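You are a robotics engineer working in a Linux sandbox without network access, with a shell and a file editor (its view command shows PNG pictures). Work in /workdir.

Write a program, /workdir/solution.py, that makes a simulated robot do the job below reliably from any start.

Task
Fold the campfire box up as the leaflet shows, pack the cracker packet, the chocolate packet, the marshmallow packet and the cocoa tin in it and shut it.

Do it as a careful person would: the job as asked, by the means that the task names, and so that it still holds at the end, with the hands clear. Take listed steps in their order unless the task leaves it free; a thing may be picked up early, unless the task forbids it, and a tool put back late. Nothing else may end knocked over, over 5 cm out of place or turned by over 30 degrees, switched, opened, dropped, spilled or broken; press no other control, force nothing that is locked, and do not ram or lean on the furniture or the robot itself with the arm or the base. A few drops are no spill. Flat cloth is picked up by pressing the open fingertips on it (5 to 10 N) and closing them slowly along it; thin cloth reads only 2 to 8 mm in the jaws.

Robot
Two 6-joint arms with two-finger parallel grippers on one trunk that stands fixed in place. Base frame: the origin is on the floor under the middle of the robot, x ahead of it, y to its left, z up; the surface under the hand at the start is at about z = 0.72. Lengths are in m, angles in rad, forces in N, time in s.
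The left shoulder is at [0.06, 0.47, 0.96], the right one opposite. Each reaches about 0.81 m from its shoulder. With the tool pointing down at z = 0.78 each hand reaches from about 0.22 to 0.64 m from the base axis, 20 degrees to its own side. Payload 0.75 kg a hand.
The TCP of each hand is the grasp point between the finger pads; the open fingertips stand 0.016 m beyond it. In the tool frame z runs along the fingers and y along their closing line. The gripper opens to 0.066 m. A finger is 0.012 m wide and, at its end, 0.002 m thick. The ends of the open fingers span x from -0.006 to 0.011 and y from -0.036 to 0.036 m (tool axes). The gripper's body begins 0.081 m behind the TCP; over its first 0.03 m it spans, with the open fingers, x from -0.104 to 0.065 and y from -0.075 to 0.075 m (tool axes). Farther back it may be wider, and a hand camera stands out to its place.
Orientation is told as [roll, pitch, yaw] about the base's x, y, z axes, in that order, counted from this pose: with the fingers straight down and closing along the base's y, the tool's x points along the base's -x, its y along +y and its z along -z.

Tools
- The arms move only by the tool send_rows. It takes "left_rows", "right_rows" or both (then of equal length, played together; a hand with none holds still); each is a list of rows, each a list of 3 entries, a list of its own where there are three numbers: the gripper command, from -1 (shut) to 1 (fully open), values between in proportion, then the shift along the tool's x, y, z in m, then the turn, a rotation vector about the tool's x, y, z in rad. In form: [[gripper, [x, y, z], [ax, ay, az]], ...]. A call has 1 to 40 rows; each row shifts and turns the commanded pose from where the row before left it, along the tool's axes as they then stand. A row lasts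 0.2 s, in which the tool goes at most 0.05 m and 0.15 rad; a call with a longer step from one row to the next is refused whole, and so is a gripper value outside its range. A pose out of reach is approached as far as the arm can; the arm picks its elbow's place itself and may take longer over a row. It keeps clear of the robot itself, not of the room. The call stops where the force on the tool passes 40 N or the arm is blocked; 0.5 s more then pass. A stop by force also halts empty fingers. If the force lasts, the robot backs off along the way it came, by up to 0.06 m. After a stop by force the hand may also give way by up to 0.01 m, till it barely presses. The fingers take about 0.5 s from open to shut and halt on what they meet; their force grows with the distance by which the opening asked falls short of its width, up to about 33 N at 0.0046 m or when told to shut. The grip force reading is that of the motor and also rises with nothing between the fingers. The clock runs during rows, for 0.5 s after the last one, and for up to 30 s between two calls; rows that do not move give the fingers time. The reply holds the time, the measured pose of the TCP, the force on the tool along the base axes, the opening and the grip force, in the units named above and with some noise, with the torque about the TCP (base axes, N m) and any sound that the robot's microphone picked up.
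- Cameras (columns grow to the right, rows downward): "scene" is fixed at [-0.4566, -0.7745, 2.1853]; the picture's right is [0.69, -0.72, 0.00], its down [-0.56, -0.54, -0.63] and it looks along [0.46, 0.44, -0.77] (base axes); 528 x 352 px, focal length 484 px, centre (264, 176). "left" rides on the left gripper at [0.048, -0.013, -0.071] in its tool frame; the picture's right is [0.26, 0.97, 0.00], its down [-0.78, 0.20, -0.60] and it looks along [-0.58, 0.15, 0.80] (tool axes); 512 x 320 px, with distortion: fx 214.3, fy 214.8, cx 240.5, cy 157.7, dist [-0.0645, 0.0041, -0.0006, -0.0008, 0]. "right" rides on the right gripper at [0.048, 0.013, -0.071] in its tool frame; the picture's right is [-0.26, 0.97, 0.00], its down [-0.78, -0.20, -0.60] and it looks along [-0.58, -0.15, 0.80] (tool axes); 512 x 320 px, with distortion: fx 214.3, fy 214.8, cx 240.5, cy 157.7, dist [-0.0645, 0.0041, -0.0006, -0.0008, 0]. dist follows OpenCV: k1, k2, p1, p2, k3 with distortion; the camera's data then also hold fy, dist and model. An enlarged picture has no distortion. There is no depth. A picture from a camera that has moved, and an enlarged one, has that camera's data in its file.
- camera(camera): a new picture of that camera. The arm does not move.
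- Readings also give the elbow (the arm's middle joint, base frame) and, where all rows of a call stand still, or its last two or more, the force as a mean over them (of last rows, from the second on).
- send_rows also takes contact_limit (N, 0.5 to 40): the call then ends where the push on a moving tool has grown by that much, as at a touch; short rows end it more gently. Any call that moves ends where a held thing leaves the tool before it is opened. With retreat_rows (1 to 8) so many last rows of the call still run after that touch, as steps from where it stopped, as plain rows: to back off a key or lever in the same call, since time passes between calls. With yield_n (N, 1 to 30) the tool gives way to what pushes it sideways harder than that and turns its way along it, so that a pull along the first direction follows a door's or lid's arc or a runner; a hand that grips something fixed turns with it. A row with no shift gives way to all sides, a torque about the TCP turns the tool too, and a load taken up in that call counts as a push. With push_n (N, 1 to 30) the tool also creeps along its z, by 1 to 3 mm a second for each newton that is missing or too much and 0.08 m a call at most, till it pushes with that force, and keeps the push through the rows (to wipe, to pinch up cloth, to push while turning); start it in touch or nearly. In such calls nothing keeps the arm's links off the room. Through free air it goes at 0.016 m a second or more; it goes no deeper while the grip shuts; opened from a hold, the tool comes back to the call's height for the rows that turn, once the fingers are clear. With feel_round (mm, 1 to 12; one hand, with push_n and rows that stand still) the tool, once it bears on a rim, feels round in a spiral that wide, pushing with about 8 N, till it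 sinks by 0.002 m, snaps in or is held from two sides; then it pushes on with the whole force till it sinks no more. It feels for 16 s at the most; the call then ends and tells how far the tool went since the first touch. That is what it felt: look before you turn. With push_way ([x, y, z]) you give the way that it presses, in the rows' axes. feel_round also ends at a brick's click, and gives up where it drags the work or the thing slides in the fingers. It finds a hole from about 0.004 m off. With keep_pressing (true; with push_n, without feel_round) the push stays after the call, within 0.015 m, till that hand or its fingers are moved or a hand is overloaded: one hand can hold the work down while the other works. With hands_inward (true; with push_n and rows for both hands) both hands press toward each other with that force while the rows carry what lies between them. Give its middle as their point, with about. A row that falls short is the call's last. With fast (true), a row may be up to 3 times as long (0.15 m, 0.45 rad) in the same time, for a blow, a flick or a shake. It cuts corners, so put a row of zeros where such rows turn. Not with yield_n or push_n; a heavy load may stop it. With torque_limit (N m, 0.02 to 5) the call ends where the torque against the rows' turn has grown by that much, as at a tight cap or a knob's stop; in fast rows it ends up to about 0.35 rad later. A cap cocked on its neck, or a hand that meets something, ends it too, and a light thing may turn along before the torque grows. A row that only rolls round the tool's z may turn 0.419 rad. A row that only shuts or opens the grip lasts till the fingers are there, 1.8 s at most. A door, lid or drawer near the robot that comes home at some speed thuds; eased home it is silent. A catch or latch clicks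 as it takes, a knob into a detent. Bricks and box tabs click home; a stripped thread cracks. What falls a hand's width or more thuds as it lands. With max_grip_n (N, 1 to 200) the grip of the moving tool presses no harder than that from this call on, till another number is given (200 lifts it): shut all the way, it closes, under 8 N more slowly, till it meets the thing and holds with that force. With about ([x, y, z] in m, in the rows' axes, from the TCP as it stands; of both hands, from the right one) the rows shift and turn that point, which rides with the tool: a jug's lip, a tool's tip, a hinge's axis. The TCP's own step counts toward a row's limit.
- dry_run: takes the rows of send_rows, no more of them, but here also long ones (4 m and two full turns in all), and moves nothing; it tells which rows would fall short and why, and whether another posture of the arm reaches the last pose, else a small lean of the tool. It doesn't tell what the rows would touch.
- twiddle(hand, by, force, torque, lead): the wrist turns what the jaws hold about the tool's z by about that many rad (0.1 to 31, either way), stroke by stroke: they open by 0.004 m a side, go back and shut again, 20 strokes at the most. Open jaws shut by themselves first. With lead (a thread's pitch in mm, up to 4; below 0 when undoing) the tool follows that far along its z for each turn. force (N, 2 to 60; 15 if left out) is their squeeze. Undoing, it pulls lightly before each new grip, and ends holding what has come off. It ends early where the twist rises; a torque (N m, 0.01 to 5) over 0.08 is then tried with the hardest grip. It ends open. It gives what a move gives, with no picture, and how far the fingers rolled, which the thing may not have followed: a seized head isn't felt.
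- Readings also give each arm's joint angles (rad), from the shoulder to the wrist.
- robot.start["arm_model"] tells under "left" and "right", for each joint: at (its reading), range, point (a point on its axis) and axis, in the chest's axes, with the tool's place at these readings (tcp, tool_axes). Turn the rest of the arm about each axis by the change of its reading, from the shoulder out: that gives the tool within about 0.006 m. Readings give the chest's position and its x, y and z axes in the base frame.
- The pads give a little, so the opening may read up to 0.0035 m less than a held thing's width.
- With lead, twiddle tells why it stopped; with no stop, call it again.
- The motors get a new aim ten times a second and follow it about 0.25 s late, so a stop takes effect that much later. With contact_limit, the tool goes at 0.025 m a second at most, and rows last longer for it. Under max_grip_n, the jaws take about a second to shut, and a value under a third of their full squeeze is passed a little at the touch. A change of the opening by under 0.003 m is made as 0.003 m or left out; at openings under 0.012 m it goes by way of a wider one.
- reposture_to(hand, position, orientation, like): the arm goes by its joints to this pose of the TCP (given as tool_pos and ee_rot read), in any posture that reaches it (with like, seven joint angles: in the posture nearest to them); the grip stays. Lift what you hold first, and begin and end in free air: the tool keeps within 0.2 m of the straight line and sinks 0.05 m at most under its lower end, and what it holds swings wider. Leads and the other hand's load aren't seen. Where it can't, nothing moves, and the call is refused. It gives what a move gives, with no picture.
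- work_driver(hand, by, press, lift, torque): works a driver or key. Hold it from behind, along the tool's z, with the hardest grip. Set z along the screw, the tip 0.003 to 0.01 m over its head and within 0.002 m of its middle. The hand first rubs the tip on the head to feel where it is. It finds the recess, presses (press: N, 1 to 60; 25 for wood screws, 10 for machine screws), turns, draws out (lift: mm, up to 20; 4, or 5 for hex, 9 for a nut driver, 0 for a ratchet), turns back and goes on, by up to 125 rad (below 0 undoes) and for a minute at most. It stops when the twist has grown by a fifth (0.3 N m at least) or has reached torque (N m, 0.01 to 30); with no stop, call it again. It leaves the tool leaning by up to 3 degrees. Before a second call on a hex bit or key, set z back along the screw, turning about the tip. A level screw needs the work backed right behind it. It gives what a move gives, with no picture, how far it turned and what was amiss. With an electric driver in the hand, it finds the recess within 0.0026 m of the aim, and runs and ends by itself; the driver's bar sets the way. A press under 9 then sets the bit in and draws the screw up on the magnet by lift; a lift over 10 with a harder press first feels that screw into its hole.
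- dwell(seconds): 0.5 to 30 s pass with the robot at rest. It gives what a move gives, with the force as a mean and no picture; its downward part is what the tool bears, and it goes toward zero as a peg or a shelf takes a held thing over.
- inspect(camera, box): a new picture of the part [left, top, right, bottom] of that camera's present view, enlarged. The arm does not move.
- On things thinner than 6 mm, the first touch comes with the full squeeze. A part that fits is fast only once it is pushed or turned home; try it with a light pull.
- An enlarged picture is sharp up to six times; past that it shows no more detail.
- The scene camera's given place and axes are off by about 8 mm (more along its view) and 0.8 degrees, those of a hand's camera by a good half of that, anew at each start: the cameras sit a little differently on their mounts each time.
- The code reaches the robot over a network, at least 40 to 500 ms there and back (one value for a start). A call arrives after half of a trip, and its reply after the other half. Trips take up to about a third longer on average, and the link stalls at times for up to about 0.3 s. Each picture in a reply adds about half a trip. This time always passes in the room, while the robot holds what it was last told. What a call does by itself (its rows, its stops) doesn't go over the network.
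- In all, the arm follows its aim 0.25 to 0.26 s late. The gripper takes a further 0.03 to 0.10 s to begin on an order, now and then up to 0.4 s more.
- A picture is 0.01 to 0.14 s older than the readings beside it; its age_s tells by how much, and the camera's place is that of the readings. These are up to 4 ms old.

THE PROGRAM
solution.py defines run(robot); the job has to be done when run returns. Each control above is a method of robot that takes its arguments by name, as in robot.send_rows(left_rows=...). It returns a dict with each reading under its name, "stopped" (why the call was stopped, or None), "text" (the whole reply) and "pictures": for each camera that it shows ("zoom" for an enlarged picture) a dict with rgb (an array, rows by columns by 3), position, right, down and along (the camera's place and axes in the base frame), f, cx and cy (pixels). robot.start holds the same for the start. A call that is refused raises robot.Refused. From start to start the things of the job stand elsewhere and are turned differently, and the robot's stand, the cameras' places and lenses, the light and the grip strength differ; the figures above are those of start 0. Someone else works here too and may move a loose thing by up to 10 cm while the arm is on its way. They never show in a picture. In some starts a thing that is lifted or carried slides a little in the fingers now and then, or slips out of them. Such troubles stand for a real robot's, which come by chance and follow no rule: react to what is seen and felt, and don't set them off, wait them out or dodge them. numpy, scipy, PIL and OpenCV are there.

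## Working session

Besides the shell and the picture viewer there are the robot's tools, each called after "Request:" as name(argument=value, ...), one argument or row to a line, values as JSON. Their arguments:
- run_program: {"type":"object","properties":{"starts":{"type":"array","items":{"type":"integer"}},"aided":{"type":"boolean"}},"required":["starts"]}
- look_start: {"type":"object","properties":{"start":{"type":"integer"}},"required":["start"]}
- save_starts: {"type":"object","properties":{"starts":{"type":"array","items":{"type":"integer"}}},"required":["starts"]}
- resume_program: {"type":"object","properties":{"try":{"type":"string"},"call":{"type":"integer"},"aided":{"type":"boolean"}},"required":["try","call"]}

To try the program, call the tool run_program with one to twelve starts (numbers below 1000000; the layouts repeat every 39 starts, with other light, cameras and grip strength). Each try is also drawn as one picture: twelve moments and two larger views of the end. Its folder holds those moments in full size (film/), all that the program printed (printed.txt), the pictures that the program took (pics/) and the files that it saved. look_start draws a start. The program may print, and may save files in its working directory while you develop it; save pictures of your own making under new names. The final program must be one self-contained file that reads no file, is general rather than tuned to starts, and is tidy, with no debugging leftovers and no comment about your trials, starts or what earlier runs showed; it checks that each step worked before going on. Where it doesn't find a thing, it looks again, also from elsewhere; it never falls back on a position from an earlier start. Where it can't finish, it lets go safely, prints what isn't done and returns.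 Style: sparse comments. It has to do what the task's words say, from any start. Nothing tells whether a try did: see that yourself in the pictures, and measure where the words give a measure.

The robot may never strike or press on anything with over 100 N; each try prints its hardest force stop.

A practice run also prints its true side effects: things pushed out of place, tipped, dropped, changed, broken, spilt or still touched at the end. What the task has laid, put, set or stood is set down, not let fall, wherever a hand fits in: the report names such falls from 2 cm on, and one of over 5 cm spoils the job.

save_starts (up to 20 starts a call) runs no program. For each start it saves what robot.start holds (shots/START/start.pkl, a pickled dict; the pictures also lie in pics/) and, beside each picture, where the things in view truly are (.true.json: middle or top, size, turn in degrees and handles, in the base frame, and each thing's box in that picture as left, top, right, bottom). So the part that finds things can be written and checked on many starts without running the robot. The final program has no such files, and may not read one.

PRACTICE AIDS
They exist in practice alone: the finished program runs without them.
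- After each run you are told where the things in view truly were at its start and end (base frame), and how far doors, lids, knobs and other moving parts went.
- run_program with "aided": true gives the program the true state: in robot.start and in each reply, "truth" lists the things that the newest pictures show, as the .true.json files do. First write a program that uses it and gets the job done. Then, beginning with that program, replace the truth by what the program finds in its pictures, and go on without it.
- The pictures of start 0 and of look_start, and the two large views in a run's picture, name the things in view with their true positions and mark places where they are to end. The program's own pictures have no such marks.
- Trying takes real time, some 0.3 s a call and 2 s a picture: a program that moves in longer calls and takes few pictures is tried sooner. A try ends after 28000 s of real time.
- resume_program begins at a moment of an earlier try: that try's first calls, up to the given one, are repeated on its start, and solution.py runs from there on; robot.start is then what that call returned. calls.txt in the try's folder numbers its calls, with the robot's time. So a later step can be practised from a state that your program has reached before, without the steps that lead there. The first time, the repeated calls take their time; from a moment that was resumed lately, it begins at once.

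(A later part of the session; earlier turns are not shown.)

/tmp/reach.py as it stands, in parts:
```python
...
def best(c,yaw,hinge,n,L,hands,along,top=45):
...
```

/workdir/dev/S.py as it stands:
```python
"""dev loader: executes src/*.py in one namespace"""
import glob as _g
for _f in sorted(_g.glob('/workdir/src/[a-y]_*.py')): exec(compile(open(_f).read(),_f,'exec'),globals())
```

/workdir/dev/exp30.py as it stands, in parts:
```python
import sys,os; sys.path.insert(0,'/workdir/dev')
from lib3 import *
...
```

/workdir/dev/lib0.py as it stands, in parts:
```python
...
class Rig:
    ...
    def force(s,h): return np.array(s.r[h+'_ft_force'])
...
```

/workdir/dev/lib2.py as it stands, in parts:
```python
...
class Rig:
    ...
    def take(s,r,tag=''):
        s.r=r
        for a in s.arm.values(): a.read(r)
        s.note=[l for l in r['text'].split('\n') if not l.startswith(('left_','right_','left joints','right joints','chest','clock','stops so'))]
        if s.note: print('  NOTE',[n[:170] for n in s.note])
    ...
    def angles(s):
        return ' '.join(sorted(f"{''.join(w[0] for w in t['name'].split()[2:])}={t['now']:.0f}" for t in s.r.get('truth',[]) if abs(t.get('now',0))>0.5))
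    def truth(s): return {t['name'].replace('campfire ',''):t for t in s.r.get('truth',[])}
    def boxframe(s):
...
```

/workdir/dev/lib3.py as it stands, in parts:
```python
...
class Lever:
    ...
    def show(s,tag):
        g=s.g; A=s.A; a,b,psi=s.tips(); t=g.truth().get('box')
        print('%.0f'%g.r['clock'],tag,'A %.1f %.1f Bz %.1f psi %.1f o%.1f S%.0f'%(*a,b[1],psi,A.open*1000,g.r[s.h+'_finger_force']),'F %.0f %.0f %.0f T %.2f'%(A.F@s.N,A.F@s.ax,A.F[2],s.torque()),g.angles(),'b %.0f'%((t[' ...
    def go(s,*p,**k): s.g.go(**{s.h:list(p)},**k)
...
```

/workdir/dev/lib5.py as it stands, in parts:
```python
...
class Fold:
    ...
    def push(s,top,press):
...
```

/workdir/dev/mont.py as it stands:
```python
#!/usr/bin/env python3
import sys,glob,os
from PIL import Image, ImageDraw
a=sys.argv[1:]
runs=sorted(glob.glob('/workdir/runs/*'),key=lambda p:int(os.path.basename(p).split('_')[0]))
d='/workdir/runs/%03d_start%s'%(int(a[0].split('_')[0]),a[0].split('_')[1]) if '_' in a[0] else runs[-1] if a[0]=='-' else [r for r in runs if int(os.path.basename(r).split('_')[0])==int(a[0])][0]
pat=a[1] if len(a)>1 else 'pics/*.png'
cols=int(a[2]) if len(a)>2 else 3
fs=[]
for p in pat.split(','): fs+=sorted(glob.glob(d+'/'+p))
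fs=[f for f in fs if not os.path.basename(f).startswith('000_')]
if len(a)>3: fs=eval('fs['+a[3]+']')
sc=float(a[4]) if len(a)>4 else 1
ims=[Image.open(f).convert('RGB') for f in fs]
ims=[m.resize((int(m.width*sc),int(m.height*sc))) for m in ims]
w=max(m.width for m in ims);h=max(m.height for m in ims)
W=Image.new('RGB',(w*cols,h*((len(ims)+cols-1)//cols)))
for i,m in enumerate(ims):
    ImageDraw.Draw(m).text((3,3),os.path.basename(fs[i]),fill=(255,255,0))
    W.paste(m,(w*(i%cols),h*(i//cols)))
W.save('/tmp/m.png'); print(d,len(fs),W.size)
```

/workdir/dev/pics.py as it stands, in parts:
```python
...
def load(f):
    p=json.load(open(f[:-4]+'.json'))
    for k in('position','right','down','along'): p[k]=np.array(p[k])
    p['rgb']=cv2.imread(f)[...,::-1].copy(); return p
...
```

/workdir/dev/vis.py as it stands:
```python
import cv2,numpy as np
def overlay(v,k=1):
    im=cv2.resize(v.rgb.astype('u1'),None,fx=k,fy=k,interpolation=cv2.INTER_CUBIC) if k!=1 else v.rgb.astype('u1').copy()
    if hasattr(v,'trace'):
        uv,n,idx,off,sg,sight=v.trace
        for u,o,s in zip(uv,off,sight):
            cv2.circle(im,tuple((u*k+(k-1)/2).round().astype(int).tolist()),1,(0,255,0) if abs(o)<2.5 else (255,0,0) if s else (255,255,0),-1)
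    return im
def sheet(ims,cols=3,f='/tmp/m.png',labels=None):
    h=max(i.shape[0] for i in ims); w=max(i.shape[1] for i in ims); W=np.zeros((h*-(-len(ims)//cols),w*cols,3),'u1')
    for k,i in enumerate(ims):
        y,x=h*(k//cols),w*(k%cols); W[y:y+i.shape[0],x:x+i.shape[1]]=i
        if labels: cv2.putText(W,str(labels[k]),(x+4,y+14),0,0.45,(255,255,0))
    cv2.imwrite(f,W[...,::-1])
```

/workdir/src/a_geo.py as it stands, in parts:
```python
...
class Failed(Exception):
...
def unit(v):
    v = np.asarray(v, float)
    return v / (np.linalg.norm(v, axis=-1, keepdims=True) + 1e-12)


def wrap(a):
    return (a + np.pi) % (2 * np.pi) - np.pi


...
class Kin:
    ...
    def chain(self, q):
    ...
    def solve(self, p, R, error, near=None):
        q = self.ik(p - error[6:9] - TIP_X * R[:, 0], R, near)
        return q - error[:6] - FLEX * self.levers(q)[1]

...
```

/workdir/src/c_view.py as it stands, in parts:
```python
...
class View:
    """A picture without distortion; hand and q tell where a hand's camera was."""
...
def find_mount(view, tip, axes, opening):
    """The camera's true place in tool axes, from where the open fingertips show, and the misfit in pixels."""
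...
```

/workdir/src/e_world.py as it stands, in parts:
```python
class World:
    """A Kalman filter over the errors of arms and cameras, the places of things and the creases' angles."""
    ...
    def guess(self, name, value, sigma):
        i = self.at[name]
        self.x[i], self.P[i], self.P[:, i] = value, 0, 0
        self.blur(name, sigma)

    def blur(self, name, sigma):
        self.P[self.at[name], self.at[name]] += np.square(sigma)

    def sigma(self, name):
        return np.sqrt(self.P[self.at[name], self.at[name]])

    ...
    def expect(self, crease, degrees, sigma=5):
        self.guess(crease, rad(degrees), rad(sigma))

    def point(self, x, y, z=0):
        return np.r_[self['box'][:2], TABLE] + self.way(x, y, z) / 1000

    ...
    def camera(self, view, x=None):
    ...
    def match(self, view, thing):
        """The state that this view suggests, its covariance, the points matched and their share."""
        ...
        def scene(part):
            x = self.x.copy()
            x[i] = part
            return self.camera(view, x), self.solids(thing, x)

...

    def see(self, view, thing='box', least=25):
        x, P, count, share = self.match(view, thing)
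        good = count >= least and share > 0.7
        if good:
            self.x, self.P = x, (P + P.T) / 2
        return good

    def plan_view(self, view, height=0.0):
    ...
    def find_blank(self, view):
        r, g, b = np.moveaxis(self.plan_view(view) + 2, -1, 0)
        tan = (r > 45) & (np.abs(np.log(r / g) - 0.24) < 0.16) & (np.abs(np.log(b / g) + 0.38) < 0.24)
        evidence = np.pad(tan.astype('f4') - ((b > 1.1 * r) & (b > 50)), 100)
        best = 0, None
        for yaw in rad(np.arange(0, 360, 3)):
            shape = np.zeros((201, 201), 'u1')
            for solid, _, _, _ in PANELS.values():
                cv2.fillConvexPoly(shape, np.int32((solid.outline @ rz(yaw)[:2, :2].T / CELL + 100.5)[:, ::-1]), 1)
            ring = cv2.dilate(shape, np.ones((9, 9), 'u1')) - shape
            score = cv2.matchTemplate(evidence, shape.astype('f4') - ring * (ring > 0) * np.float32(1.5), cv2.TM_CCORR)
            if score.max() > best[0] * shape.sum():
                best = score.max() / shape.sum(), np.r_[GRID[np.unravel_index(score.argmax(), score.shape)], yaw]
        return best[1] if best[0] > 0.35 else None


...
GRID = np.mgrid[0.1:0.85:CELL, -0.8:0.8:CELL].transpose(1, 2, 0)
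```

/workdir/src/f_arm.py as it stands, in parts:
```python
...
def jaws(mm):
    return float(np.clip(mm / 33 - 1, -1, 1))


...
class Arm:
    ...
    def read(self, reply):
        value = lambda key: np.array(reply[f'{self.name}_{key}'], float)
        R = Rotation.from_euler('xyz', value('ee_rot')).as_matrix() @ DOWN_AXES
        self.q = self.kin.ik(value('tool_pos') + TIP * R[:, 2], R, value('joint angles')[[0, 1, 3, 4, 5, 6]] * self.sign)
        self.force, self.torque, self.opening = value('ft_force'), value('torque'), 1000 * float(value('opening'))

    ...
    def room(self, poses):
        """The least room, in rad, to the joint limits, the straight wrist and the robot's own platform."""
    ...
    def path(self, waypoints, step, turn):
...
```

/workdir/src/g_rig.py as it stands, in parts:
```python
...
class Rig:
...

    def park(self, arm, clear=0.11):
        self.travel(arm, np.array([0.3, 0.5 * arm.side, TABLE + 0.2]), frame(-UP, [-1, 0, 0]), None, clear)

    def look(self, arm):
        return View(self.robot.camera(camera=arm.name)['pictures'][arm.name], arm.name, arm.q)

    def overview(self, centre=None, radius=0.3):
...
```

View /tmp/m.png

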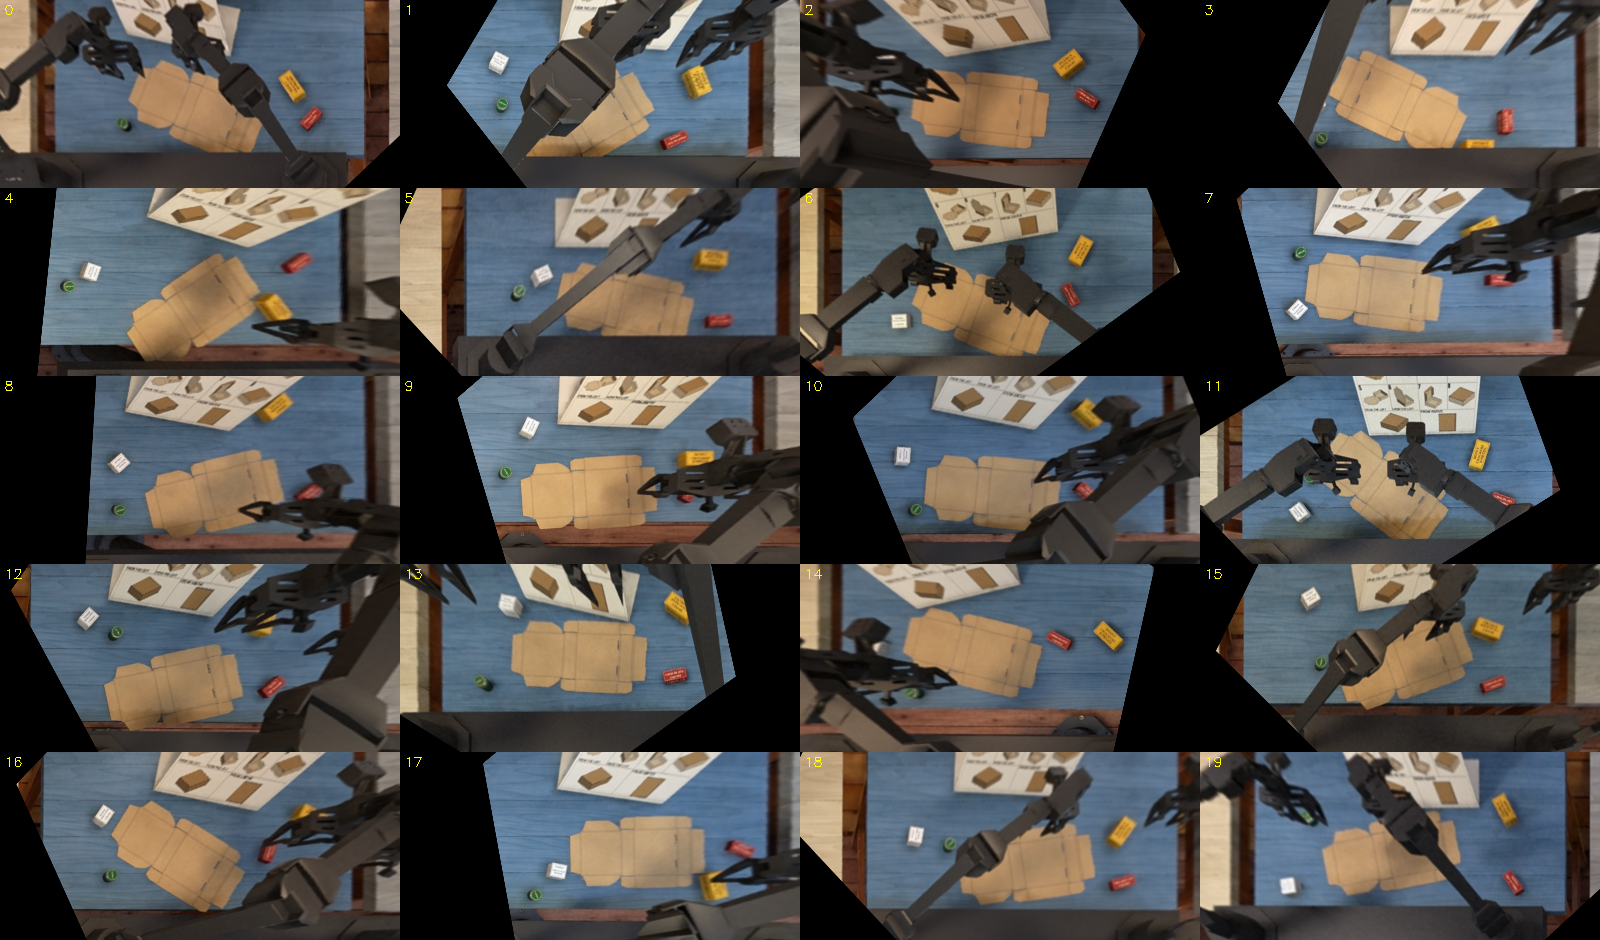

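```bash
cd /workdir; cat > src/h_lever.py <<'E'
def tilted(toward, degrees, x):
    """Tool axes with the fingers pointing down and by so much toward a level direction."""
    c, s = cs(degrees)
    return frame(toward * s - UP * c, x)


def roomiest(options):
    """Of (cost, arm, poses, choice) options, the choice that leaves its arm room at the least cost."""
    rooms = [arm.room(poses) for _, arm, poses, _ in options]
    k = int(np.argmax([min(room, 0.1) - option[0] for room, option in zip(rooms, options)]))
    if rooms[k] < 0:
        raise Failed('no pose within reach')
    return options[k][3]


class Stance:
    """A hand's poses in a plane across a crease: u (mm) toward the flat panel's free edge, z up from the table.

    The heel is the finger on the crease's inner side, the toe the outer one; roll (degrees) lifts the toe."""

    def __init__(self, rig, arm, crease, along, lean, flip):
        self.rig, self.arm, self.lean, self.flip = rig, arm, lean, flip
        _, _, at, self.way = PANELS[crease]
        self.at = at * [1000, 1000, 0] + np.abs(self.way[[1, 0, 2]]) * along
        self.load = 0

    def frame(self):
        out = self.rig.world.way(*self.way)
        return self.rig.world.point(*self.at), out, np.cross(out, UP)

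    def pose(self, u, z, roll, opening, finger=-1, grip=None, push=(0, 0)):
        origin, out, axis = self.frame()
        turn = rv(axis * rad(roll))
        z += 5 * abs(cs(self.lean)[1]) * cs(roll)[0]
        tip = origin + (out * u + UP * z - finger * turn @ out * opening / 2) / 1000
        return (tip, turn @ tilted(axis, self.lean, axis * self.flip), jaws(opening if grip is None else grip),
                out * push[0] + UP * (push[1] - self.load))

    def finger(self, which=-1):
        """Where the heel (-1) or the toe (1) is now, as u, z and roll."""
        origin, out, _ = self.frame()
        p, R = self.arm.pose()
        across = R[:, 1] * np.sign(R[:, 1] @ out)
        tip = (p - origin) * 1000 + which * across * self.arm.opening / 2
        roll = np.degrees(np.arctan2(across[2], across @ out))
        return tip @ out, tip[2] - 5 * abs(R[2, 0]), roll

    def go(self, *points, press=None, step=0.006, **options):
        self.rig.go({self.arm: points}, step, 0.06, **options)
        if press:
            self.load = float(np.clip(self.load + 0.6 * (press - self.arm.force[2]), 4, 34))


class Lever(Stance):
    """Folds a panel with one hand: the heel pins the parent panel while the toe takes the free edge up and over."""

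    PRESS, ROLL = 22, 46

    def lay_on(self, angle, width):
        edge = width * cs(angle)[0] + 1.5 * cs(angle)[1]
        heel = edge + 3.5 - 66
        self.load = 0
        self.rig.travel(self.arm, *self.pose(heel, 12 + width * cs(angle)[1] + 8, -3, 66)[:3])
        return heel

    def seat(self, heel, flat):
        roll = -4.5 if flat else 0
        self.go(self.pose(heel, 10, roll, 66), self.pose(heel, 3, roll, 66))
        self.load = 0.7 * self.PRESS
        for _ in range(2):
            self.go(self.pose(heel, 3, roll, 66), press=self.PRESS)
        while flat and self.finger()[2] < -2.2 and roll < 1:
            roll += 0.6
            self.go(self.pose(heel, 3, roll, 66), press=self.PRESS)
        return roll

    def turn(self, heel, roll):
        stuck, asked = False, 66
        for _ in range(22):
            opening, before = self.arm.opening, roll
            if roll >= self.ROLL and (stuck or opening < 7):
                break
            roll = min(self.ROLL, roll + (8 if stuck or opening < 7 else 0))
            travel = 1 if stuck else min(7, max(0, opening - 4))
            asked = max(0, opening - (5 if stuck else 8))
            self.go(*[self.pose(heel, 3, before + (roll - before) * t, opening - travel * t, grip=asked)
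                      for t in (0.5, 1)], press=self.PRESS, max_grip_n=11 if opening > 30 else 15)
            stuck = self.arm.opening > opening - 4.5
        return roll

    def let_go(self, heel, roll):
        opening, back = self.arm.opening, max(roll - 18, 3)
        self.load = 8
        self.go(self.pose(heel, 3, roll, opening, grip=opening - 4), self.pose(heel, 3, back, opening, grip=opening - 4),
                *[self.pose(heel, 3, back, d) for d in np.linspace(opening, 66, int((66 - opening) / 5) + 2)],
                self.pose(heel, 3, 3, 66))
        self.load = 0
        self.go(self.pose(heel, 3, 3, 66), self.pose(heel, 15, 3, 66))
E
cat > src/j_job.py <<'E'
STATION = np.array([0.405, -0.1])


class Job(Rig):
    def survey(self):
        for arm in self.arms.values():
            self.park(arm)
        place = self.world.find_blank(self.overview())
        if place is None:
            raise Failed('the blank is not in sight')
        self.world.guess('box', place, [0.03, 0.03, 0.08])
        self.world.see(self.overview(self.world.point(0, 75), 0.33))
        self.lidward = 1 if self.world.way(0, 1)[1] > 0 else -1
        self.lid_arm, self.front_arm = [self.arms[hand] for hand in HANDS[::self.lidward]]
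        for arm in self.arms.values():
            self.calibrate(arm)
            self.park(arm)
        self.world.see(self.overview(self.world.point(0, 75), 0.33))

    def calibrate(self, arm):
        good = 0
        for yaw, lean, height in ((0, 15, 0.15), (70, 0, 0.11), (-60, 25, 0.11), (0, 0, 0.08), (35, 30, 0.09)):
            options = []
            for y in range(0, 200, 40):
                spot = self.world.point(0, 140 + y if arm is self.lid_arm else -y) + UP * height
                spot[0] = np.clip(spot[0], 0.33, 0.43)
                out = unit((spot - arm.kin.S) * [1, 1, 0])
                for more in (0, 12, -12):
                    pose = spot, tilted(out, lean + more, rz(rad(yaw)) @ -out), 1
                    options.append((y / 4000 + abs(more) / 500, arm, [pose], pose))
            self.travel(arm, *roomiest(options), clear=0.07)
            view = self.look(arm)
            if arm.name not in self.world.mount:
                offset, turn, misfit = find_mount(view, *arm.kin.fk(arm.q), arm.opening / 1000)
                if misfit > 0.8:
                    continue
                self.world.mount[arm.name] = offset, turn
            good += self.world.see(view)
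        if good < 3:
            raise Failed(f'the {arm.name} camera does not make out the blank')

    def measure(self, view, crease, angles):
        """Tries these angles for a crease and keeps the one that the view bears out best."""
        kept, tries = (self.world.x.copy(), self.world.P.copy()), []
        for angle in angles:
            self.world.expect(crease, angle, 6)
            tries.append(self.world.match(view, 'box'))
            self.world.x, self.world.P = kept[0].copy(), kept[1].copy()
        x, P, count, share = max(tries, key=lambda t: t[2] * t[3] ** 2)
        if count < 25 or share < 0.7:
            return False
        self.world.x, self.world.P = x, P
        return True

    def stance(self, kind, crease, alongs, poses, arms=None):
        options = []
        for arm in arms or self.arms.values():
            for along in alongs:
                for lean in (0, 8, -8, 16, -16, 24, -24, 32, -32):
                    for flip in (1, -1):
                        stance = kind(self, arm, crease, along, lean, flip)
                        wrist = abs(arm.solve(*stance.pose(0, 0, 0, 0)[:2])[5])
                        cost = 0.002 * abs(lean) + 0.004 * wrist + 0.0002 * abs(along - alongs[0])
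                        options.append((cost, arm, [stance.pose(*pose) for pose in poses], stance))
        return roomiest(options)

    def fold(self, crease, alongs, width, rest):
        heel = width - 62
        lever = self.stance(Lever, crease, alongs, [(heel, 3, roll, 66) for roll in (-4, 15, 30, 46)]
                            + [(heel, 60, 0, 66), (-30, 3, 20, 4), (-30, 3, 46, 4)])
        arm, world = lever.arm, self.world
        for _ in range(7):
            lever.lay_on(world.angle(crease), width)
            world.blur('box', [0.002, 0.002, 0.01])
            if not self.measure(self.look(arm), crease, [world.angle(crease)] if _ == 0 else range(0, 110, 12)):
                raise Failed(f'cannot make out {crease}')
            angle = world.angle(crease)
            if angle > rest:
                break
            heel = width * cs(angle)[0] + 1.5 * cs(angle)[1] + 3.5 - 66
            try:
                roll = lever.seat(heel, angle < 5)
                roll = lever.turn(heel, roll)
                lever.let_go(heel, roll)
            except Stopped:
                p, R = arm.pose()
                self.go({arm: [(p, R, 1), (p - R[:, 2] * 0.05,)]})
            world.blur('box', [0.008, 0.008, 0.04])
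            world.expect(crease, 60)
        self.park(arm)
E
cat > dev/H.py <<'E'
"""dev harness: loads src, logs every move and every view to out.txt"""
import sys,os,pickle,inspect,time
sys.path.insert(0,'/workdir/dev')
import S
from S import *
from vis import overlay
J=None
def truth(): return {t['name'].replace('campfire ',''):t for t in J.reply.get('truth',[])}
def angles():
    return ' '.join(sorted(f"{''.join(w[0] for w in t['name'].split()[2:])}={t['now']:.0f}" for t in J.reply.get('truth',[]) if abs(t.get('now',0))>0.5))
def boxtxt():
    b=truth().get('box')
    if not b: return ''
    w=J.world['box']; e=rz(-w[2])[:2,:2]@(np.array(b['centre'][:2])-w[:2])*1000
    return 'b[%.0f %.0f %.0f%s]'%(*e,np.degrees(wrap(rad(b['yaw'])-w[2])),' t%.0f'%b['tilt'] if b['tilt'] else '')
def caller():
    fr=[f for f in inspect.stack(0)[2:] if f.function not in('go','_go','<listcomp>','<lambda>')]
    st=next((f.frame.f_locals['self'] for f in fr if isinstance(f.frame.f_locals.get('self'),Stance)),None)
    return fr[0].function+(':'+fr[1].function if fr[0].function in('travel','see','measure') else ''),st
N=[0]
def install(job):
    global J
    J=job; sys.stdout=open('out.txt','w',buffering=1); os.makedirs('ov',exist_ok=True)
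    go0,see0,meas0,match0=Rig.go,World.see,Job.measure,World.match
    def _go(self,moves,*a,**k):
        err=None
        try: go0(self,moves,*a,**k)
        except Failed as e: err=e
        name,st=caller(); o='#%d %.0f %s'%(N[0],self.reply['clock'],name); B=rz(self.world['box'][2])
        f=lambda v,d=0:' '.join('%.*f'%(d,x) for x in v)
        for arm in moves:
            if st and st.arm is arm:
                _,out,ax=st.frame(); T=(arm.torque-np.cross(TIP*arm.pose()[1][:,2],arm.force))@ax
                o+=' %s A[%s] B[%s] o%.1f S%.0f F[%.0f %.0f %.0f] T%.2f'%(arm.name[0],f(st.finger(),1),f(st.finger(1)[:2],1),arm.opening,self.reply[arm.name+'_finger_force'],arm.force@out,arm.force@ax,arm.force[2],T)
            else:
                p=arm.pose()[0]; o+=' %s[%s] e[%s] F[%s] o%.0f'%(arm.name[0],f((p-self.world.point(0,0))@B*1000),f((p-arm.pose(arm.aim)[0])@B*1000,1),f(arm.force@B),arm.opening)
        note=[l[:110] for l in self.reply['text'].split('\n') if not l.startswith(('left_','right_','left joints','right joints','chest','clock','stops so'))]
        print(o,angles(),boxtxt(),'ERR %s'%err if err else '',note or '')
        if err: raise err
    def _match(self,view,thing):
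        r=match0(self,view,thing); k=r[2]*r[3]**2
        if k>=getattr(view,'bestk',-1): view.bestk=k; view.best=(r[2],r[3]); cv2.imwrite('ov/%03d_%s.png'%(view.no,thing.split()[0]),overlay(view)[...,::-1])
        return r
    def report(view,ok,extra=''):
        w=J.world; print('  VIEW %d %s %s n%d %.2f'%(view.no,view.hand or 'scene','ok' if ok else 'BAD',*getattr(view,'best',(0,0))),extra,'|',angles(),boxtxt())
    def _see(self,view,thing='box',*a,**k):
        view.bestk=-1; ok=see0(self,view,thing,*a,**k); t=truth().get(thing)
        report(view,ok,'' if thing=='box' else thing+(' err[%.0f %.0f %.0f]'%(*(self[thing][:2]-t['centre'][:2])*1000,np.degrees(wrap(2*(self[thing][2]-rad(t['yaw'])))/2)) if t else '')); return ok
    def _meas(self,view,crease,*a,**k):
        view.bestk=-1; ok=meas0(self,view,crease,*a,**k); report(view,ok,'%s=%.1f+-%.1f'%(crease,self.world.angle(crease),np.degrees(self.world.sigma(crease)[0]))); return ok
    init0=View.__init__
    def _init(self,*a,**k): init0(self,*a,**k); self.no=N[0]
    Rig.go,World.see,Job.measure,World.match,View.__init__=_go,_see,_meas,_match,_init
class Counted:
    def __init__(s,robot): s.r=robot; s.start=robot.start; s.Refused=robot.Refused
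    def __getattr__(s,n):
        f=getattr(s.r,n)
        def g(**k): N[0]+=1; return f(**k)
        return g
def checkpoint(name):
    d={k:v for k,v in J.__dict__.items() if k not in('robot','reply')}
    pickle.dump((N[0],d),open('ck_%s.pkl'%name,'wb')); print('CHECKPOINT',name,N[0])
def start(robot,ck=None):
    job=Job.__new__(Job)
    if ck:
        N[0],d=pickle.load(open('/workdir/runs/'+ck,'rb')); job.__dict__.update(d); job.robot=Counted(robot); job.reply=robot.start
    else: job.__init__(Counted(robot))
    install(job); return job
def guard(f):
    import traceback
    try: f()
    except Exception: traceback.print_exc(file=sys.stdout)
E
cat > solution.py <<'E'
import sys,os; sys.path.insert(0,'/workdir/dev')
from H import *
def run(robot):
    j=start(robot); guard(lambda:job(j))
def job(j):
    j.survey(); w=j.world
    print({h:(w[h]*1000).round(0).tolist() for h in HANDS},(w.sigma('box')*1000).round(1)); checkpoint('survey')
    a=j.front_arm; p=w.point(0,-60,3); out=unit((p-a.kin.S)*[1,1,0]); R=tilted(out,10,-out)
    j.travel(a,p+UP*0.02,R,1); j.go({a:[(p,R),(p,R,None,-UP*14)]},0.005)
    j.go({a:[(p+[0,-0.04,0],R)]},0.008); j.go({a:[(None,rz(0.12)@R)]},0.008,0.03); j.go({a:[(p+[-0.005,-0.08,0],)]},0.008)
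    j.go({a:[(None,None,None,FREE)]}); j.park(a)
    w.blur('box',[.03,.06,.1]); w.see(j.overview(w.point(0,40),0.33)); print(w['box']); checkpoint('drag')
    j.fold(('wing',1),[235,260,210],42,86)
    j.fold(('side',-1),[0,30,-30,55,-55],50.2,72)
E
grep -n "def " src/g_rig.py | head -3
```

```text
6:    def __init__(self, robot):
12:    def take(self, reply):
17:    def vet(self, paths):
```

Request:
run_program(
  starts=[2],
  aided=true,
)

```text
start 2: the program ran to its end; ended at 34 s after 14 calls; force stops 0; side effects: none; picture: runs/041_start2/film.png
truly, at the start (base frame, m): campfire box middle [0.41, -0.009, 0.721], turned -7.0 degrees; cracker packet middle [0.58, -0.298, 0.734], turned 128.0 degrees; campfire box inside top [0.411, -0.008, 0.723], turned -7.0 degrees; chocolate packet middle [0.45, -0.364, 0.729], turned -122.0 degrees; marshmallow packet middle [0.596, 0.399, 0.734], turned -98.0 degrees; cocoa tin middle [0.402, 0.413, 0.734], turned 51.0 degrees; campfire box lid flap middle [0.448, 0.309, 0.721], turned to 0.0 degrees (shut 90.0, open 0.0); campfire box lid middle [0.436, 0.207, 0.721], turned to 0.0 degrees (shut 90.0, open 0.0); campfire box left lid wing middle [0.331, 0.223, 0.721], turned to 0.0 degrees (shut 90.0, open 0.0); campfire box left front ear middle [0.282, -0.107, 0.721], turned to -0.0 degrees (shut 90.0, open 0.0); campfire box right lid wing middle [0.542, 0.198, 0.721], turned to 0.0 degrees (shut 90.0, open 0.0); campfire box wall top middle [0.394, -0.149, 0.721], turned to -0.0 degrees (shut 90.0, open 0.0); campfire box front wall middle [0.398, -0.12, 0.721], turned to -0.0 degrees (shut 90.0, open 0.0); campfire box inner wall middle [0.391, -0.176, 0.721], turned to -0.0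 degrees (shut 90.0, open 0.0); campfire box back wall middle [0.423, 0.102, 0.721], turned to -0.0 degrees (shut 90.0, open 0.0); campfire box left side middle [0.295, 0.004, 0.721], turned to 0.0 degrees (shut 90.0, open 0.0)
truly, at the end (base frame, m): campfire box middle [0.41, -0.009, 0.721], turned -7.0 degrees; cracker packet middle [0.58, -0.298, 0.734], turned 128.0 degrees; campfire box inside top [0.411, -0.008, 0.723], turned -7.0 degrees; chocolate packet middle [0.45, -0.364, 0.729], turned -122.0 degrees; marshmallow packet middle [0.596, 0.399, 0.734], turned -98.0 degrees; cocoa tin middle [0.402, 0.413, 0.734], turned 51.0 degrees; campfire box back wall middle [0.423, 0.102, 0.721], turned to -0.0 degrees (shut 90.0, open 0.0); campfire box lid middle [0.436, 0.207, 0.721], turned to 0.0 degrees (shut 90.0, open 0.0); campfire box right lid wing middle [0.542, 0.198, 0.721], turned to 0.0 degrees (shut 90.0, open 0.0); campfire box left lid wing middle [0.331, 0.223, 0.721], turned to 0.0 degrees (shut 90.0, open 0.0); campfire box right back ear middle [0.539, 0.088, 0.721], turned to 0.0 degrees (shut 90.0, open 0.0); campfire box lid flap middle [0.448, 0.309, 0.721], turned to 0.0 degrees (shut 90.0, open 0.0); campfire box right side middle [0.526, -0.023, 0.721], turned to 0.0 degrees (shut 90.0, open 0.0); campfire box left side middle [0.295, 0.004, 0.721], turned to 0.0 degrees (shut 90.0, open 0.0); campfire box front wall middle [0.398, -0.12, 0.721], turned to -0.0 degrees (shut 90.0, open 0.0); campfire box right front ear middle [0.513, -0.135, 0.721], turned to -0.0 degrees (shut 90.0, open 0.0)
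truly, parts that move: campfire box lid flap turns from 90 (shut) to 0 (open) degrees: 0 at the start, 0 to 0 on the way, 0 at the end; campfire box lid turns from 90 (shut) to 0 (open) degrees: 0 at the start, 0 to 0 on the way, 0 at the end; campfire box left lid wing turns from 90 (shut) to 0 (open) degrees: 0 at the start, 0 to 0 on the way, 0 at the end; campfire box left front ear turns from 90 (shut) to 0 (open) degrees: -0 at the start, -0 to -0 on the way, -0 at the end; campfire box right lid wing turns from 90 (shut) to 0 (open) degrees: 0 at the start, 0 to 0 on the way, 0 at the end; campfire box wall top turns from 90 (shut) to 0 (open) degrees: -0 at the start, -0 to -0 on the way, -0 at the end; campfire box front wall turns from 90 (shut) to 0 (open) degrees: -0 at the start, -0 to -0 on the way, -0 at the end; campfire box inner wall turns from 90 (shut) to 0 (open) degrees: -0 at the start, -0 to -0 on the way, -0 at the end
```

```bash
cd /workdir; cat $(ls -d runs/* | tail -1)/out.txt | cut -c1-190
```

```text
#1 3 travel:park l[299 500 200] e[-0.9 0.3 -0.1] F[6 1 2] o66  b[410 -9 -7]  
#2 8 travel:park r[300 -500 201] e[0.3 -0.5 1.1] F[5 -2 1] o66  b[410 -9 -7]  
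  VIEW 4 scene BAD n57 0.22  |  b[380 118 167]
#5 12 travel:calibrate l[346 -35 148] e[1.9 0.7 -2.0] F[6 -6 0] o66  b[380 118 167]  
  VIEW 6 left BAD n15 0.07  |  b[380 118 167]
#7 17 travel:calibrate l[346 -37 107] e[1.6 -1.1 -3.4] F[8 -7 0] o66  b[380 118 167]  
  VIEW 8 left BAD n5 0.04  |  b[380 118 167]
#9 26 travel:calibrate l[345 -36 107] e[1.1 -0.1 -2.7] F[-7 6 -3] o66  b[380 118 167]  
  VIEW 10 left BAD n28 0.24  |  b[380 118 167]
#11 30 travel:calibrate l[346 -37 76] e[2.2 -1.0 -3.6] F[7 -8 1] o66  b[380 118 167]  
  VIEW 12 left BAD n23 0.18  |  b[380 118 167]
#13 34 travel:calibrate l[345 -36 87] e[0.8 0.2 -2.6] F[-5 6 -4] o66  b[380 118 167]  
  VIEW 14 left BAD n16 0.09  |  b[380 118 167]
Traceback (most recent call last):
  File "/workdir/dev/H.py", line 71, in guard
    try: f()
         ~^^
  File "solution.py", line 4, in <lambda>
    j=start(robot); guard(lambda:job(j))
                                 ~~~^^^
  File "solution.py", line 6, in job
    j.survey(); w=j.world
    ~~~~~~~~^^
  File "/workdir/src/j_job.py", line 16, in survey
    self.calibrate(arm)
    ~~~~~~~~~~~~~~^^^^^
  File "/workdir/src/j_job.py", line 40, in calibrate
    raise Failed(f'the {arm.name} camera does not make out the blank')
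S.Failed: the left camera does not make out the blank
```

```bash
cd /workdir; python3 dev/mont.py - 'pics/003*.png,pics/004*.png' 2
```

```text
/workdir/runs/041_start2 1 (1056, 352)
```

View /tmp/m.png

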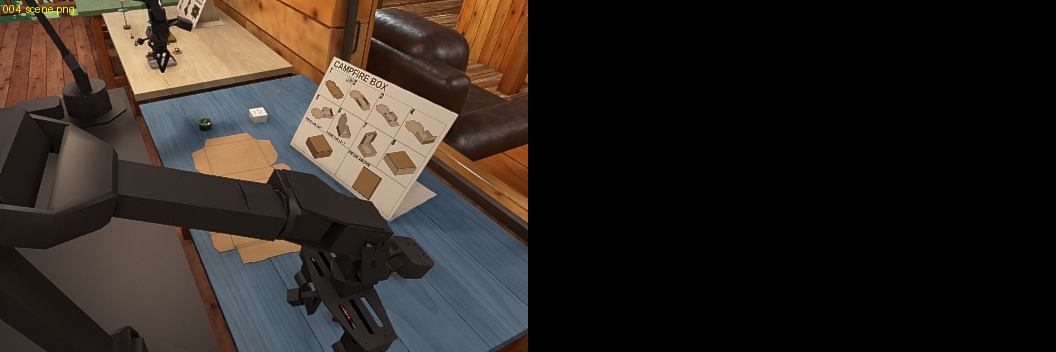

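```bash
cd /workdir; python3 - <<'E'
import re
def sub(f,a,b):
    s=open(f).read(); assert a in s,(f,a); open(f,'w').write(s.replace(a,b))
sub('src/e_world.py','''        best = 0, None
''','''        found = []
''')
sub('src/e_world.py','''            if score.max() > best[0] * shape.sum():
                best = score.max() / shape.sum(), np.r_[GRID[np.unravel_index(score.argmax(), score.shape)], yaw]
        return best[1] if best[0] > 0.35 else None
''','''            found.append((score.max(), np.r_[GRID[np.unravel_index(score.argmax(), score.shape)], yaw]))
        best = max(found, key=lambda f: f[0])[1]
        turned = max((f for f in found if np.cos(f[1][2] - best[2]) < 0), key=lambda f: f[0])[1]
        return self.choose(view, 'box', [lambda p=p: self.guess('box', p, [0.03, 0.03, 0.08]) for p in (best, turned)])
''')
sub('src/e_world.py','''    def see(self, view, thing='box', least=25):
        x, P, count, share = self.match(view, thing)
        good = count >= least and share > 0.7
        if good:
            self.x, self.P = x, (P + P.T) / 2
        return good
''','''    def choose(self, view, thing, suppositions):
        """Keeps the supposition that the view bears out best, if it bears out any."""
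        kept, tries = (self.x, self.P), []
        for suppose in suppositions:
            self.x, self.P = kept[0].copy(), kept[1].copy()
            suppose()
            tries.append(self.match(view, thing))
        x, P, count, share = max(tries, key=lambda t: t[2] * t[3] ** 2)
        good = count >= 20 and share > 0.7
        self.x, self.P = (x, (P + P.T) / 2) if good else kept
        return good

    def see(self, view, thing='box'):
        return self.choose(view, thing, [lambda: None])

    def measure(self, view, crease, angles):
        return self.choose(view, 'box', [lambda a=a: self.expect(crease, a, 6) for a in angles])
''')
s=open('src/j_job.py').read()
s=s[:s.index('    def measure(')]+s[s.index('    def stance('):]
s=s.replace('self.measure(','world.measure(')
s=s.replace('''        place = self.world.find_blank(self.overview())
        if place is None:
            raise Failed('the blank is not in sight')
        self.world.guess('box', place, [0.03, 0.03, 0.08])
''','''        if not self.world.find_blank(self.overview(np.array([0.4, 0, TABLE]), 0.45)):
            raise Failed('the blank is not in sight')
''')
open('src/j_job.py','w').write(s)
sub('src/g_rig.py','''    def park(self, arm, clear=0.11):
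        self.travel(arm, np.array([0.3, 0.5 * arm.side, TABLE + 0.2]), frame(-UP, [-1, 0, 0]), None, clear)
''','''    def parking(self, arm):
        """A pose off the work where the arm hides the least of the table from the scene camera."""
        spots = np.mgrid[0.27:0.58:0.05, -0.4:0.41:0.05, TABLE:TABLE + 0.1].reshape(3, -1).T
        rays, options = unit(spots - self.scene.eye), []
        for x, y, z in ((0.32, 0.47, 0.93), (0.3, 0.58, 0.93), (0.45, 0.55, 0.93), (0.52, 0.53, 0.93), (0.07, 0.2, 0.95)):
            p = np.array([x, y * arm.side, z])
            out = unit((p - arm.kin.S) * [1, 1, 0])
            R = frame(out * 0.3 - UP, -out)
            joints = np.vstack([arm.kin.chain(arm.solve(p, R))[2][1:4], p]) - self.scene.eye
            links = np.vstack([np.linspace(a, b, 8) for a, b in zip(joints, joints[1:])])
            hidden = np.linalg.norm(np.cross(links[:, None], rays), axis=2).min(0) < 0.06
            options.append((hidden @ (0.5 - np.abs(spots[:, 1])) + 0.5 * (x < 0.2) + x, p, R))
        return min(options, key=lambda o: o[0])[1:]

    def park(self, arm, clear=0.11):
        self.travel(arm, *self.parking(arm), None, clear)
''')
s=open('dev/H.py').read()
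s=s.replace("go0,see0,meas0,match0=Rig.go,World.see,Job.measure,World.match","go0,see0,match0=Rig.go,World.choose,World.match")
s=s[:s.index("    def _meas(")]+s[s.index("    init0=View"):]
s=s.replace("Rig.go,World.see,Job.measure,World.match,View.__init__=_go,_see,_meas,_match,_init","Rig.go,World.choose,World.match,View.__init__=_go,_see,_match,_init")
s=s.replace("report(view,ok,'' if thing=='box' else","report(view,ok,' '.join('%s=%.0f'%(short(c),self.angle(c)) for c in CREASES if abs(self.angle(c))>1.5) if thing=='box' else")
s=s.replace("N=[0]\n","N=[0]\ndef short(c): return c if isinstance(c,str) else ('l' if c[1]<0 else 'r')+''.join(w[0] for w in c[0].split())\n")
open('dev/H.py','w').write(s)
E
cat > dev/sub.py <<'E'
def sub(f,a,b):
    f='/workdir/'+f; s=open(f).read(); assert s.count(a)==1,(f,a,s.count(a)); open(f,'w').write(s.replace(a,b))
def between(f,a,b,new):
    f='/workdir/'+f; s=open(f).read(); i=s.index(a); k=s.index(b,i+1) if b else len(s); open(f,'w').write(s[:i]+new+s[k:])
E
cat > dev/o <<'E'
#!/bin/bash
# dev/o [run suffix] : prints out.txt of the newest run (or newest matching)
cd /workdir/runs; d=$(ls -d *$1 | sort -n | tail -1); cat $d/out.txt | cut -c1-200
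E
chmod +x dev/o; python3 - <<'E'
import sys; sys.path.insert(0,'/workdir/dev')
from S import *
import pickle
class R: pass
for s in range(0,39,3):
    r=R(); r.start=pickle.load(open(f'/workdir/shots/{s}/start.pkl','rb')); j=Job(r)
    print(s,j.scene.eye.round(2),[(j.parking(a)[0].round(2).tolist(),round(a.room([(*j.parking(a),1)]),2)) for a in j.arms.values()])
E
```

```text
0 [-0.46 -0.77  2.19] [([0.3, 0.58, 0.93], np.float64(0.62)), ([0.52, -0.53, 0.93], np.float64(0.68))]
3 [-0.17  0.54  1.41] [([0.52, 0.53, 0.93], np.float64(0.68)), ([0.3, -0.58, 0.93], np.float64(0.62))]
6 [ 0.15 -0.22  1.78] [([0.3, 0.58, 0.93], np.float64(0.62)), ([0.3, -0.58, 0.93], np.float64(0.62))]
9 [0.22 0.66 1.48] [([0.07, 0.2, 0.95], np.float64(0.69)), ([0.3, -0.58, 0.93], np.float64(0.62))]
12 [0.16 0.77 1.46] [([0.07, 0.2, 0.95], np.float64(0.69)), ([0.3, -0.58, 0.93], np.float64(0.62))]
15 [-0.21  0.56  1.89] [([0.3, 0.58, 0.93], np.float64(0.62)), ([0.3, -0.58, 0.93], np.float64(0.62))]
18 [-0.36  0.77  2.17] [([0.3, 0.58, 0.93], np.float64(0.62)), ([0.3, -0.58, 0.93], np.float64(0.62))]
21 [-0.   -0.37  1.67] [([0.3, 0.58, 0.93], np.float64(0.62)), ([0.3, -0.58, 0.93], np.float64(0.62))]
24 [-0.4   0.68  2.1 ] [([0.52, 0.53, 0.93], np.float64(0.68)), ([0.3, -0.58, 0.93], np.float64(0.62))]
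27 [ 0.13 -1.13  1.52] [([0.3, 0.58, 0.93], np.float64(0.62)), ([0.07, -0.2, 0.95], np.float64(0.69))]
30 [ 0.24 -0.7   1.42] [([0.3, 0.58, 0.93], np.float64(0.62)), ([0.07, -0.2, 0.95], np.float64(0.69))]
33 [-0.47 -1.39  2.32] [([0.3, 0.58, 0.93], np.float64(0.62)), ([0.07, -0.2, 0.95], np.float64(0.69))]
36 [-0.41  0.94  2.13] [([0.52, 0.53, 0.93], np.float64(0.68)), ([0.3, -0.58, 0.93], np.float64(0.62))]
```

Request:
run_program(
  starts=[2],
  aided=true,
)

```text
start 2: the program ran to its end; ended at 119 s after 54 calls; force stops 0; side effects: campfire lid is still touched; picture: runs/042_start2/film.png
truly, at the start (base frame, m): campfire box middle [0.41, -0.009, 0.721], turned -7.0 degrees; cracker packet middle [0.58, -0.298, 0.734], turned 128.0 degrees; campfire box inside top [0.411, -0.008, 0.723], turned -7.0 degrees; chocolate packet middle [0.45, -0.364, 0.729], turned -122.0 degrees; marshmallow packet middle [0.596, 0.399, 0.734], turned -98.0 degrees; cocoa tin middle [0.402, 0.413, 0.734], turned 51.0 degrees; campfire box lid flap middle [0.448, 0.309, 0.721], turned to 0.0 degrees (shut 90.0, open 0.0); campfire box lid middle [0.436, 0.207, 0.721], turned to 0.0 degrees (shut 90.0, open 0.0); campfire box left lid wing middle [0.331, 0.223, 0.721], turned to 0.0 degrees (shut 90.0, open 0.0); campfire box left front ear middle [0.282, -0.107, 0.721], turned to -0.0 degrees (shut 90.0, open 0.0); campfire box right lid wing middle [0.542, 0.198, 0.721], turned to 0.0 degrees (shut 90.0, open 0.0); campfire box wall top middle [0.394, -0.149, 0.721], turned to -0.0 degrees (shut 90.0, open 0.0); campfire box front wall middle [0.398, -0.12, 0.721], turned to -0.0 degrees (shut 90.0, open 0.0); campfire box inner wall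 middle [0.391, -0.176, 0.721], turned to -0.0 degrees (shut 90.0, open 0.0); campfire box back wall middle [0.423, 0.102, 0.721], turned to -0.0 degrees (shut 90.0, open 0.0); campfire box left side middle [0.295, 0.004, 0.721], turned to 0.0 degrees (shut 90.0, open 0.0)
truly, at the end (base frame, m): campfire box middle [0.407, -0.067, 0.722], turned -7.0 degrees; cracker packet middle [0.58, -0.298, 0.734], turned 128.0 degrees; campfire box inside top [0.408, -0.065, 0.723], turned -7.0 degrees; chocolate packet middle [0.45, -0.364, 0.729], turned -122.0 degrees; marshmallow packet middle [0.596, 0.399, 0.734], turned -98.0 degrees; cocoa tin middle [0.402, 0.413, 0.734], turned 51.0 degrees; campfire box right lid wing middle [0.54, 0.14, 0.727], turned to 16.2 degrees (shut 90.0, open 0.0); campfire box lid middle [0.435, 0.15, 0.721], turned to 0.0 degrees (shut 90.0, open 0.0); campfire box lid flap middle [0.447, 0.251, 0.721], turned to 0.1 degrees (shut 90.0, open 0.0); campfire box right back ear middle [0.537, 0.029, 0.722], turned to 0.0 degrees (shut 90.0, open 0.0); campfire box back wall middle [0.421, 0.044, 0.722], turned to -0.0 degrees (shut 90.0, open 0.0); campfire box left lid wing middle [0.329, 0.166, 0.722], turned to 0.0 degrees (shut 90.0, open 0.0); campfire box left back ear middle [0.306, 0.058, 0.722], turned to 0.0 degrees (shut 90.0, open 0.0); campfire box right side middle [0.523, -0.082, 0.722], turned to 0.0 degrees (shut 90.0, open 0.0); leaflet middle [0.75, 0.006, 0.853], turned -81.0 degrees; campfire box left side middle [0.292, -0.053, 0.722], turned to 0.0 degrees (shut 90.0, open 0.0)
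truly, parts that move: campfire box lid flap turns from 90 (shut) to 0 (open) degrees: 0 at the start, 0 to 0.1 on the way, 0.1 at the end; campfire box lid turns from 90 (shut) to 0 (open) degrees: 0 at the start, 0 to 0 on the way, 0 at the end; campfire box left lid wing turns from 90 (shut) to 0 (open) degrees: 0 at the start, 0 to 0 on the way, 0 at the end; campfire box left front ear turns from 90 (shut) to 0 (open) degrees: -0 at the start, -0 to -0 on the way, 0 at the end; campfire box right lid wing turns from 90 (shut) to 0 (open) degrees: 0 at the start, 0 to 35 on the way, 16.2 at the end; campfire box wall top turns from 90 (shut) to 0 (open) degrees: -0 at the start, -0 to -0 on the way, 0 at the end; campfire box front wall turns from 90 (shut) to 0 (open) degrees: -0 at the start, -0 to -0 on the way, 0 at the end; campfire box inner wall turns from 90 (shut) to 0 (open) degrees: -0 at the start, -0 to -0 on the way, 0 at the end
```

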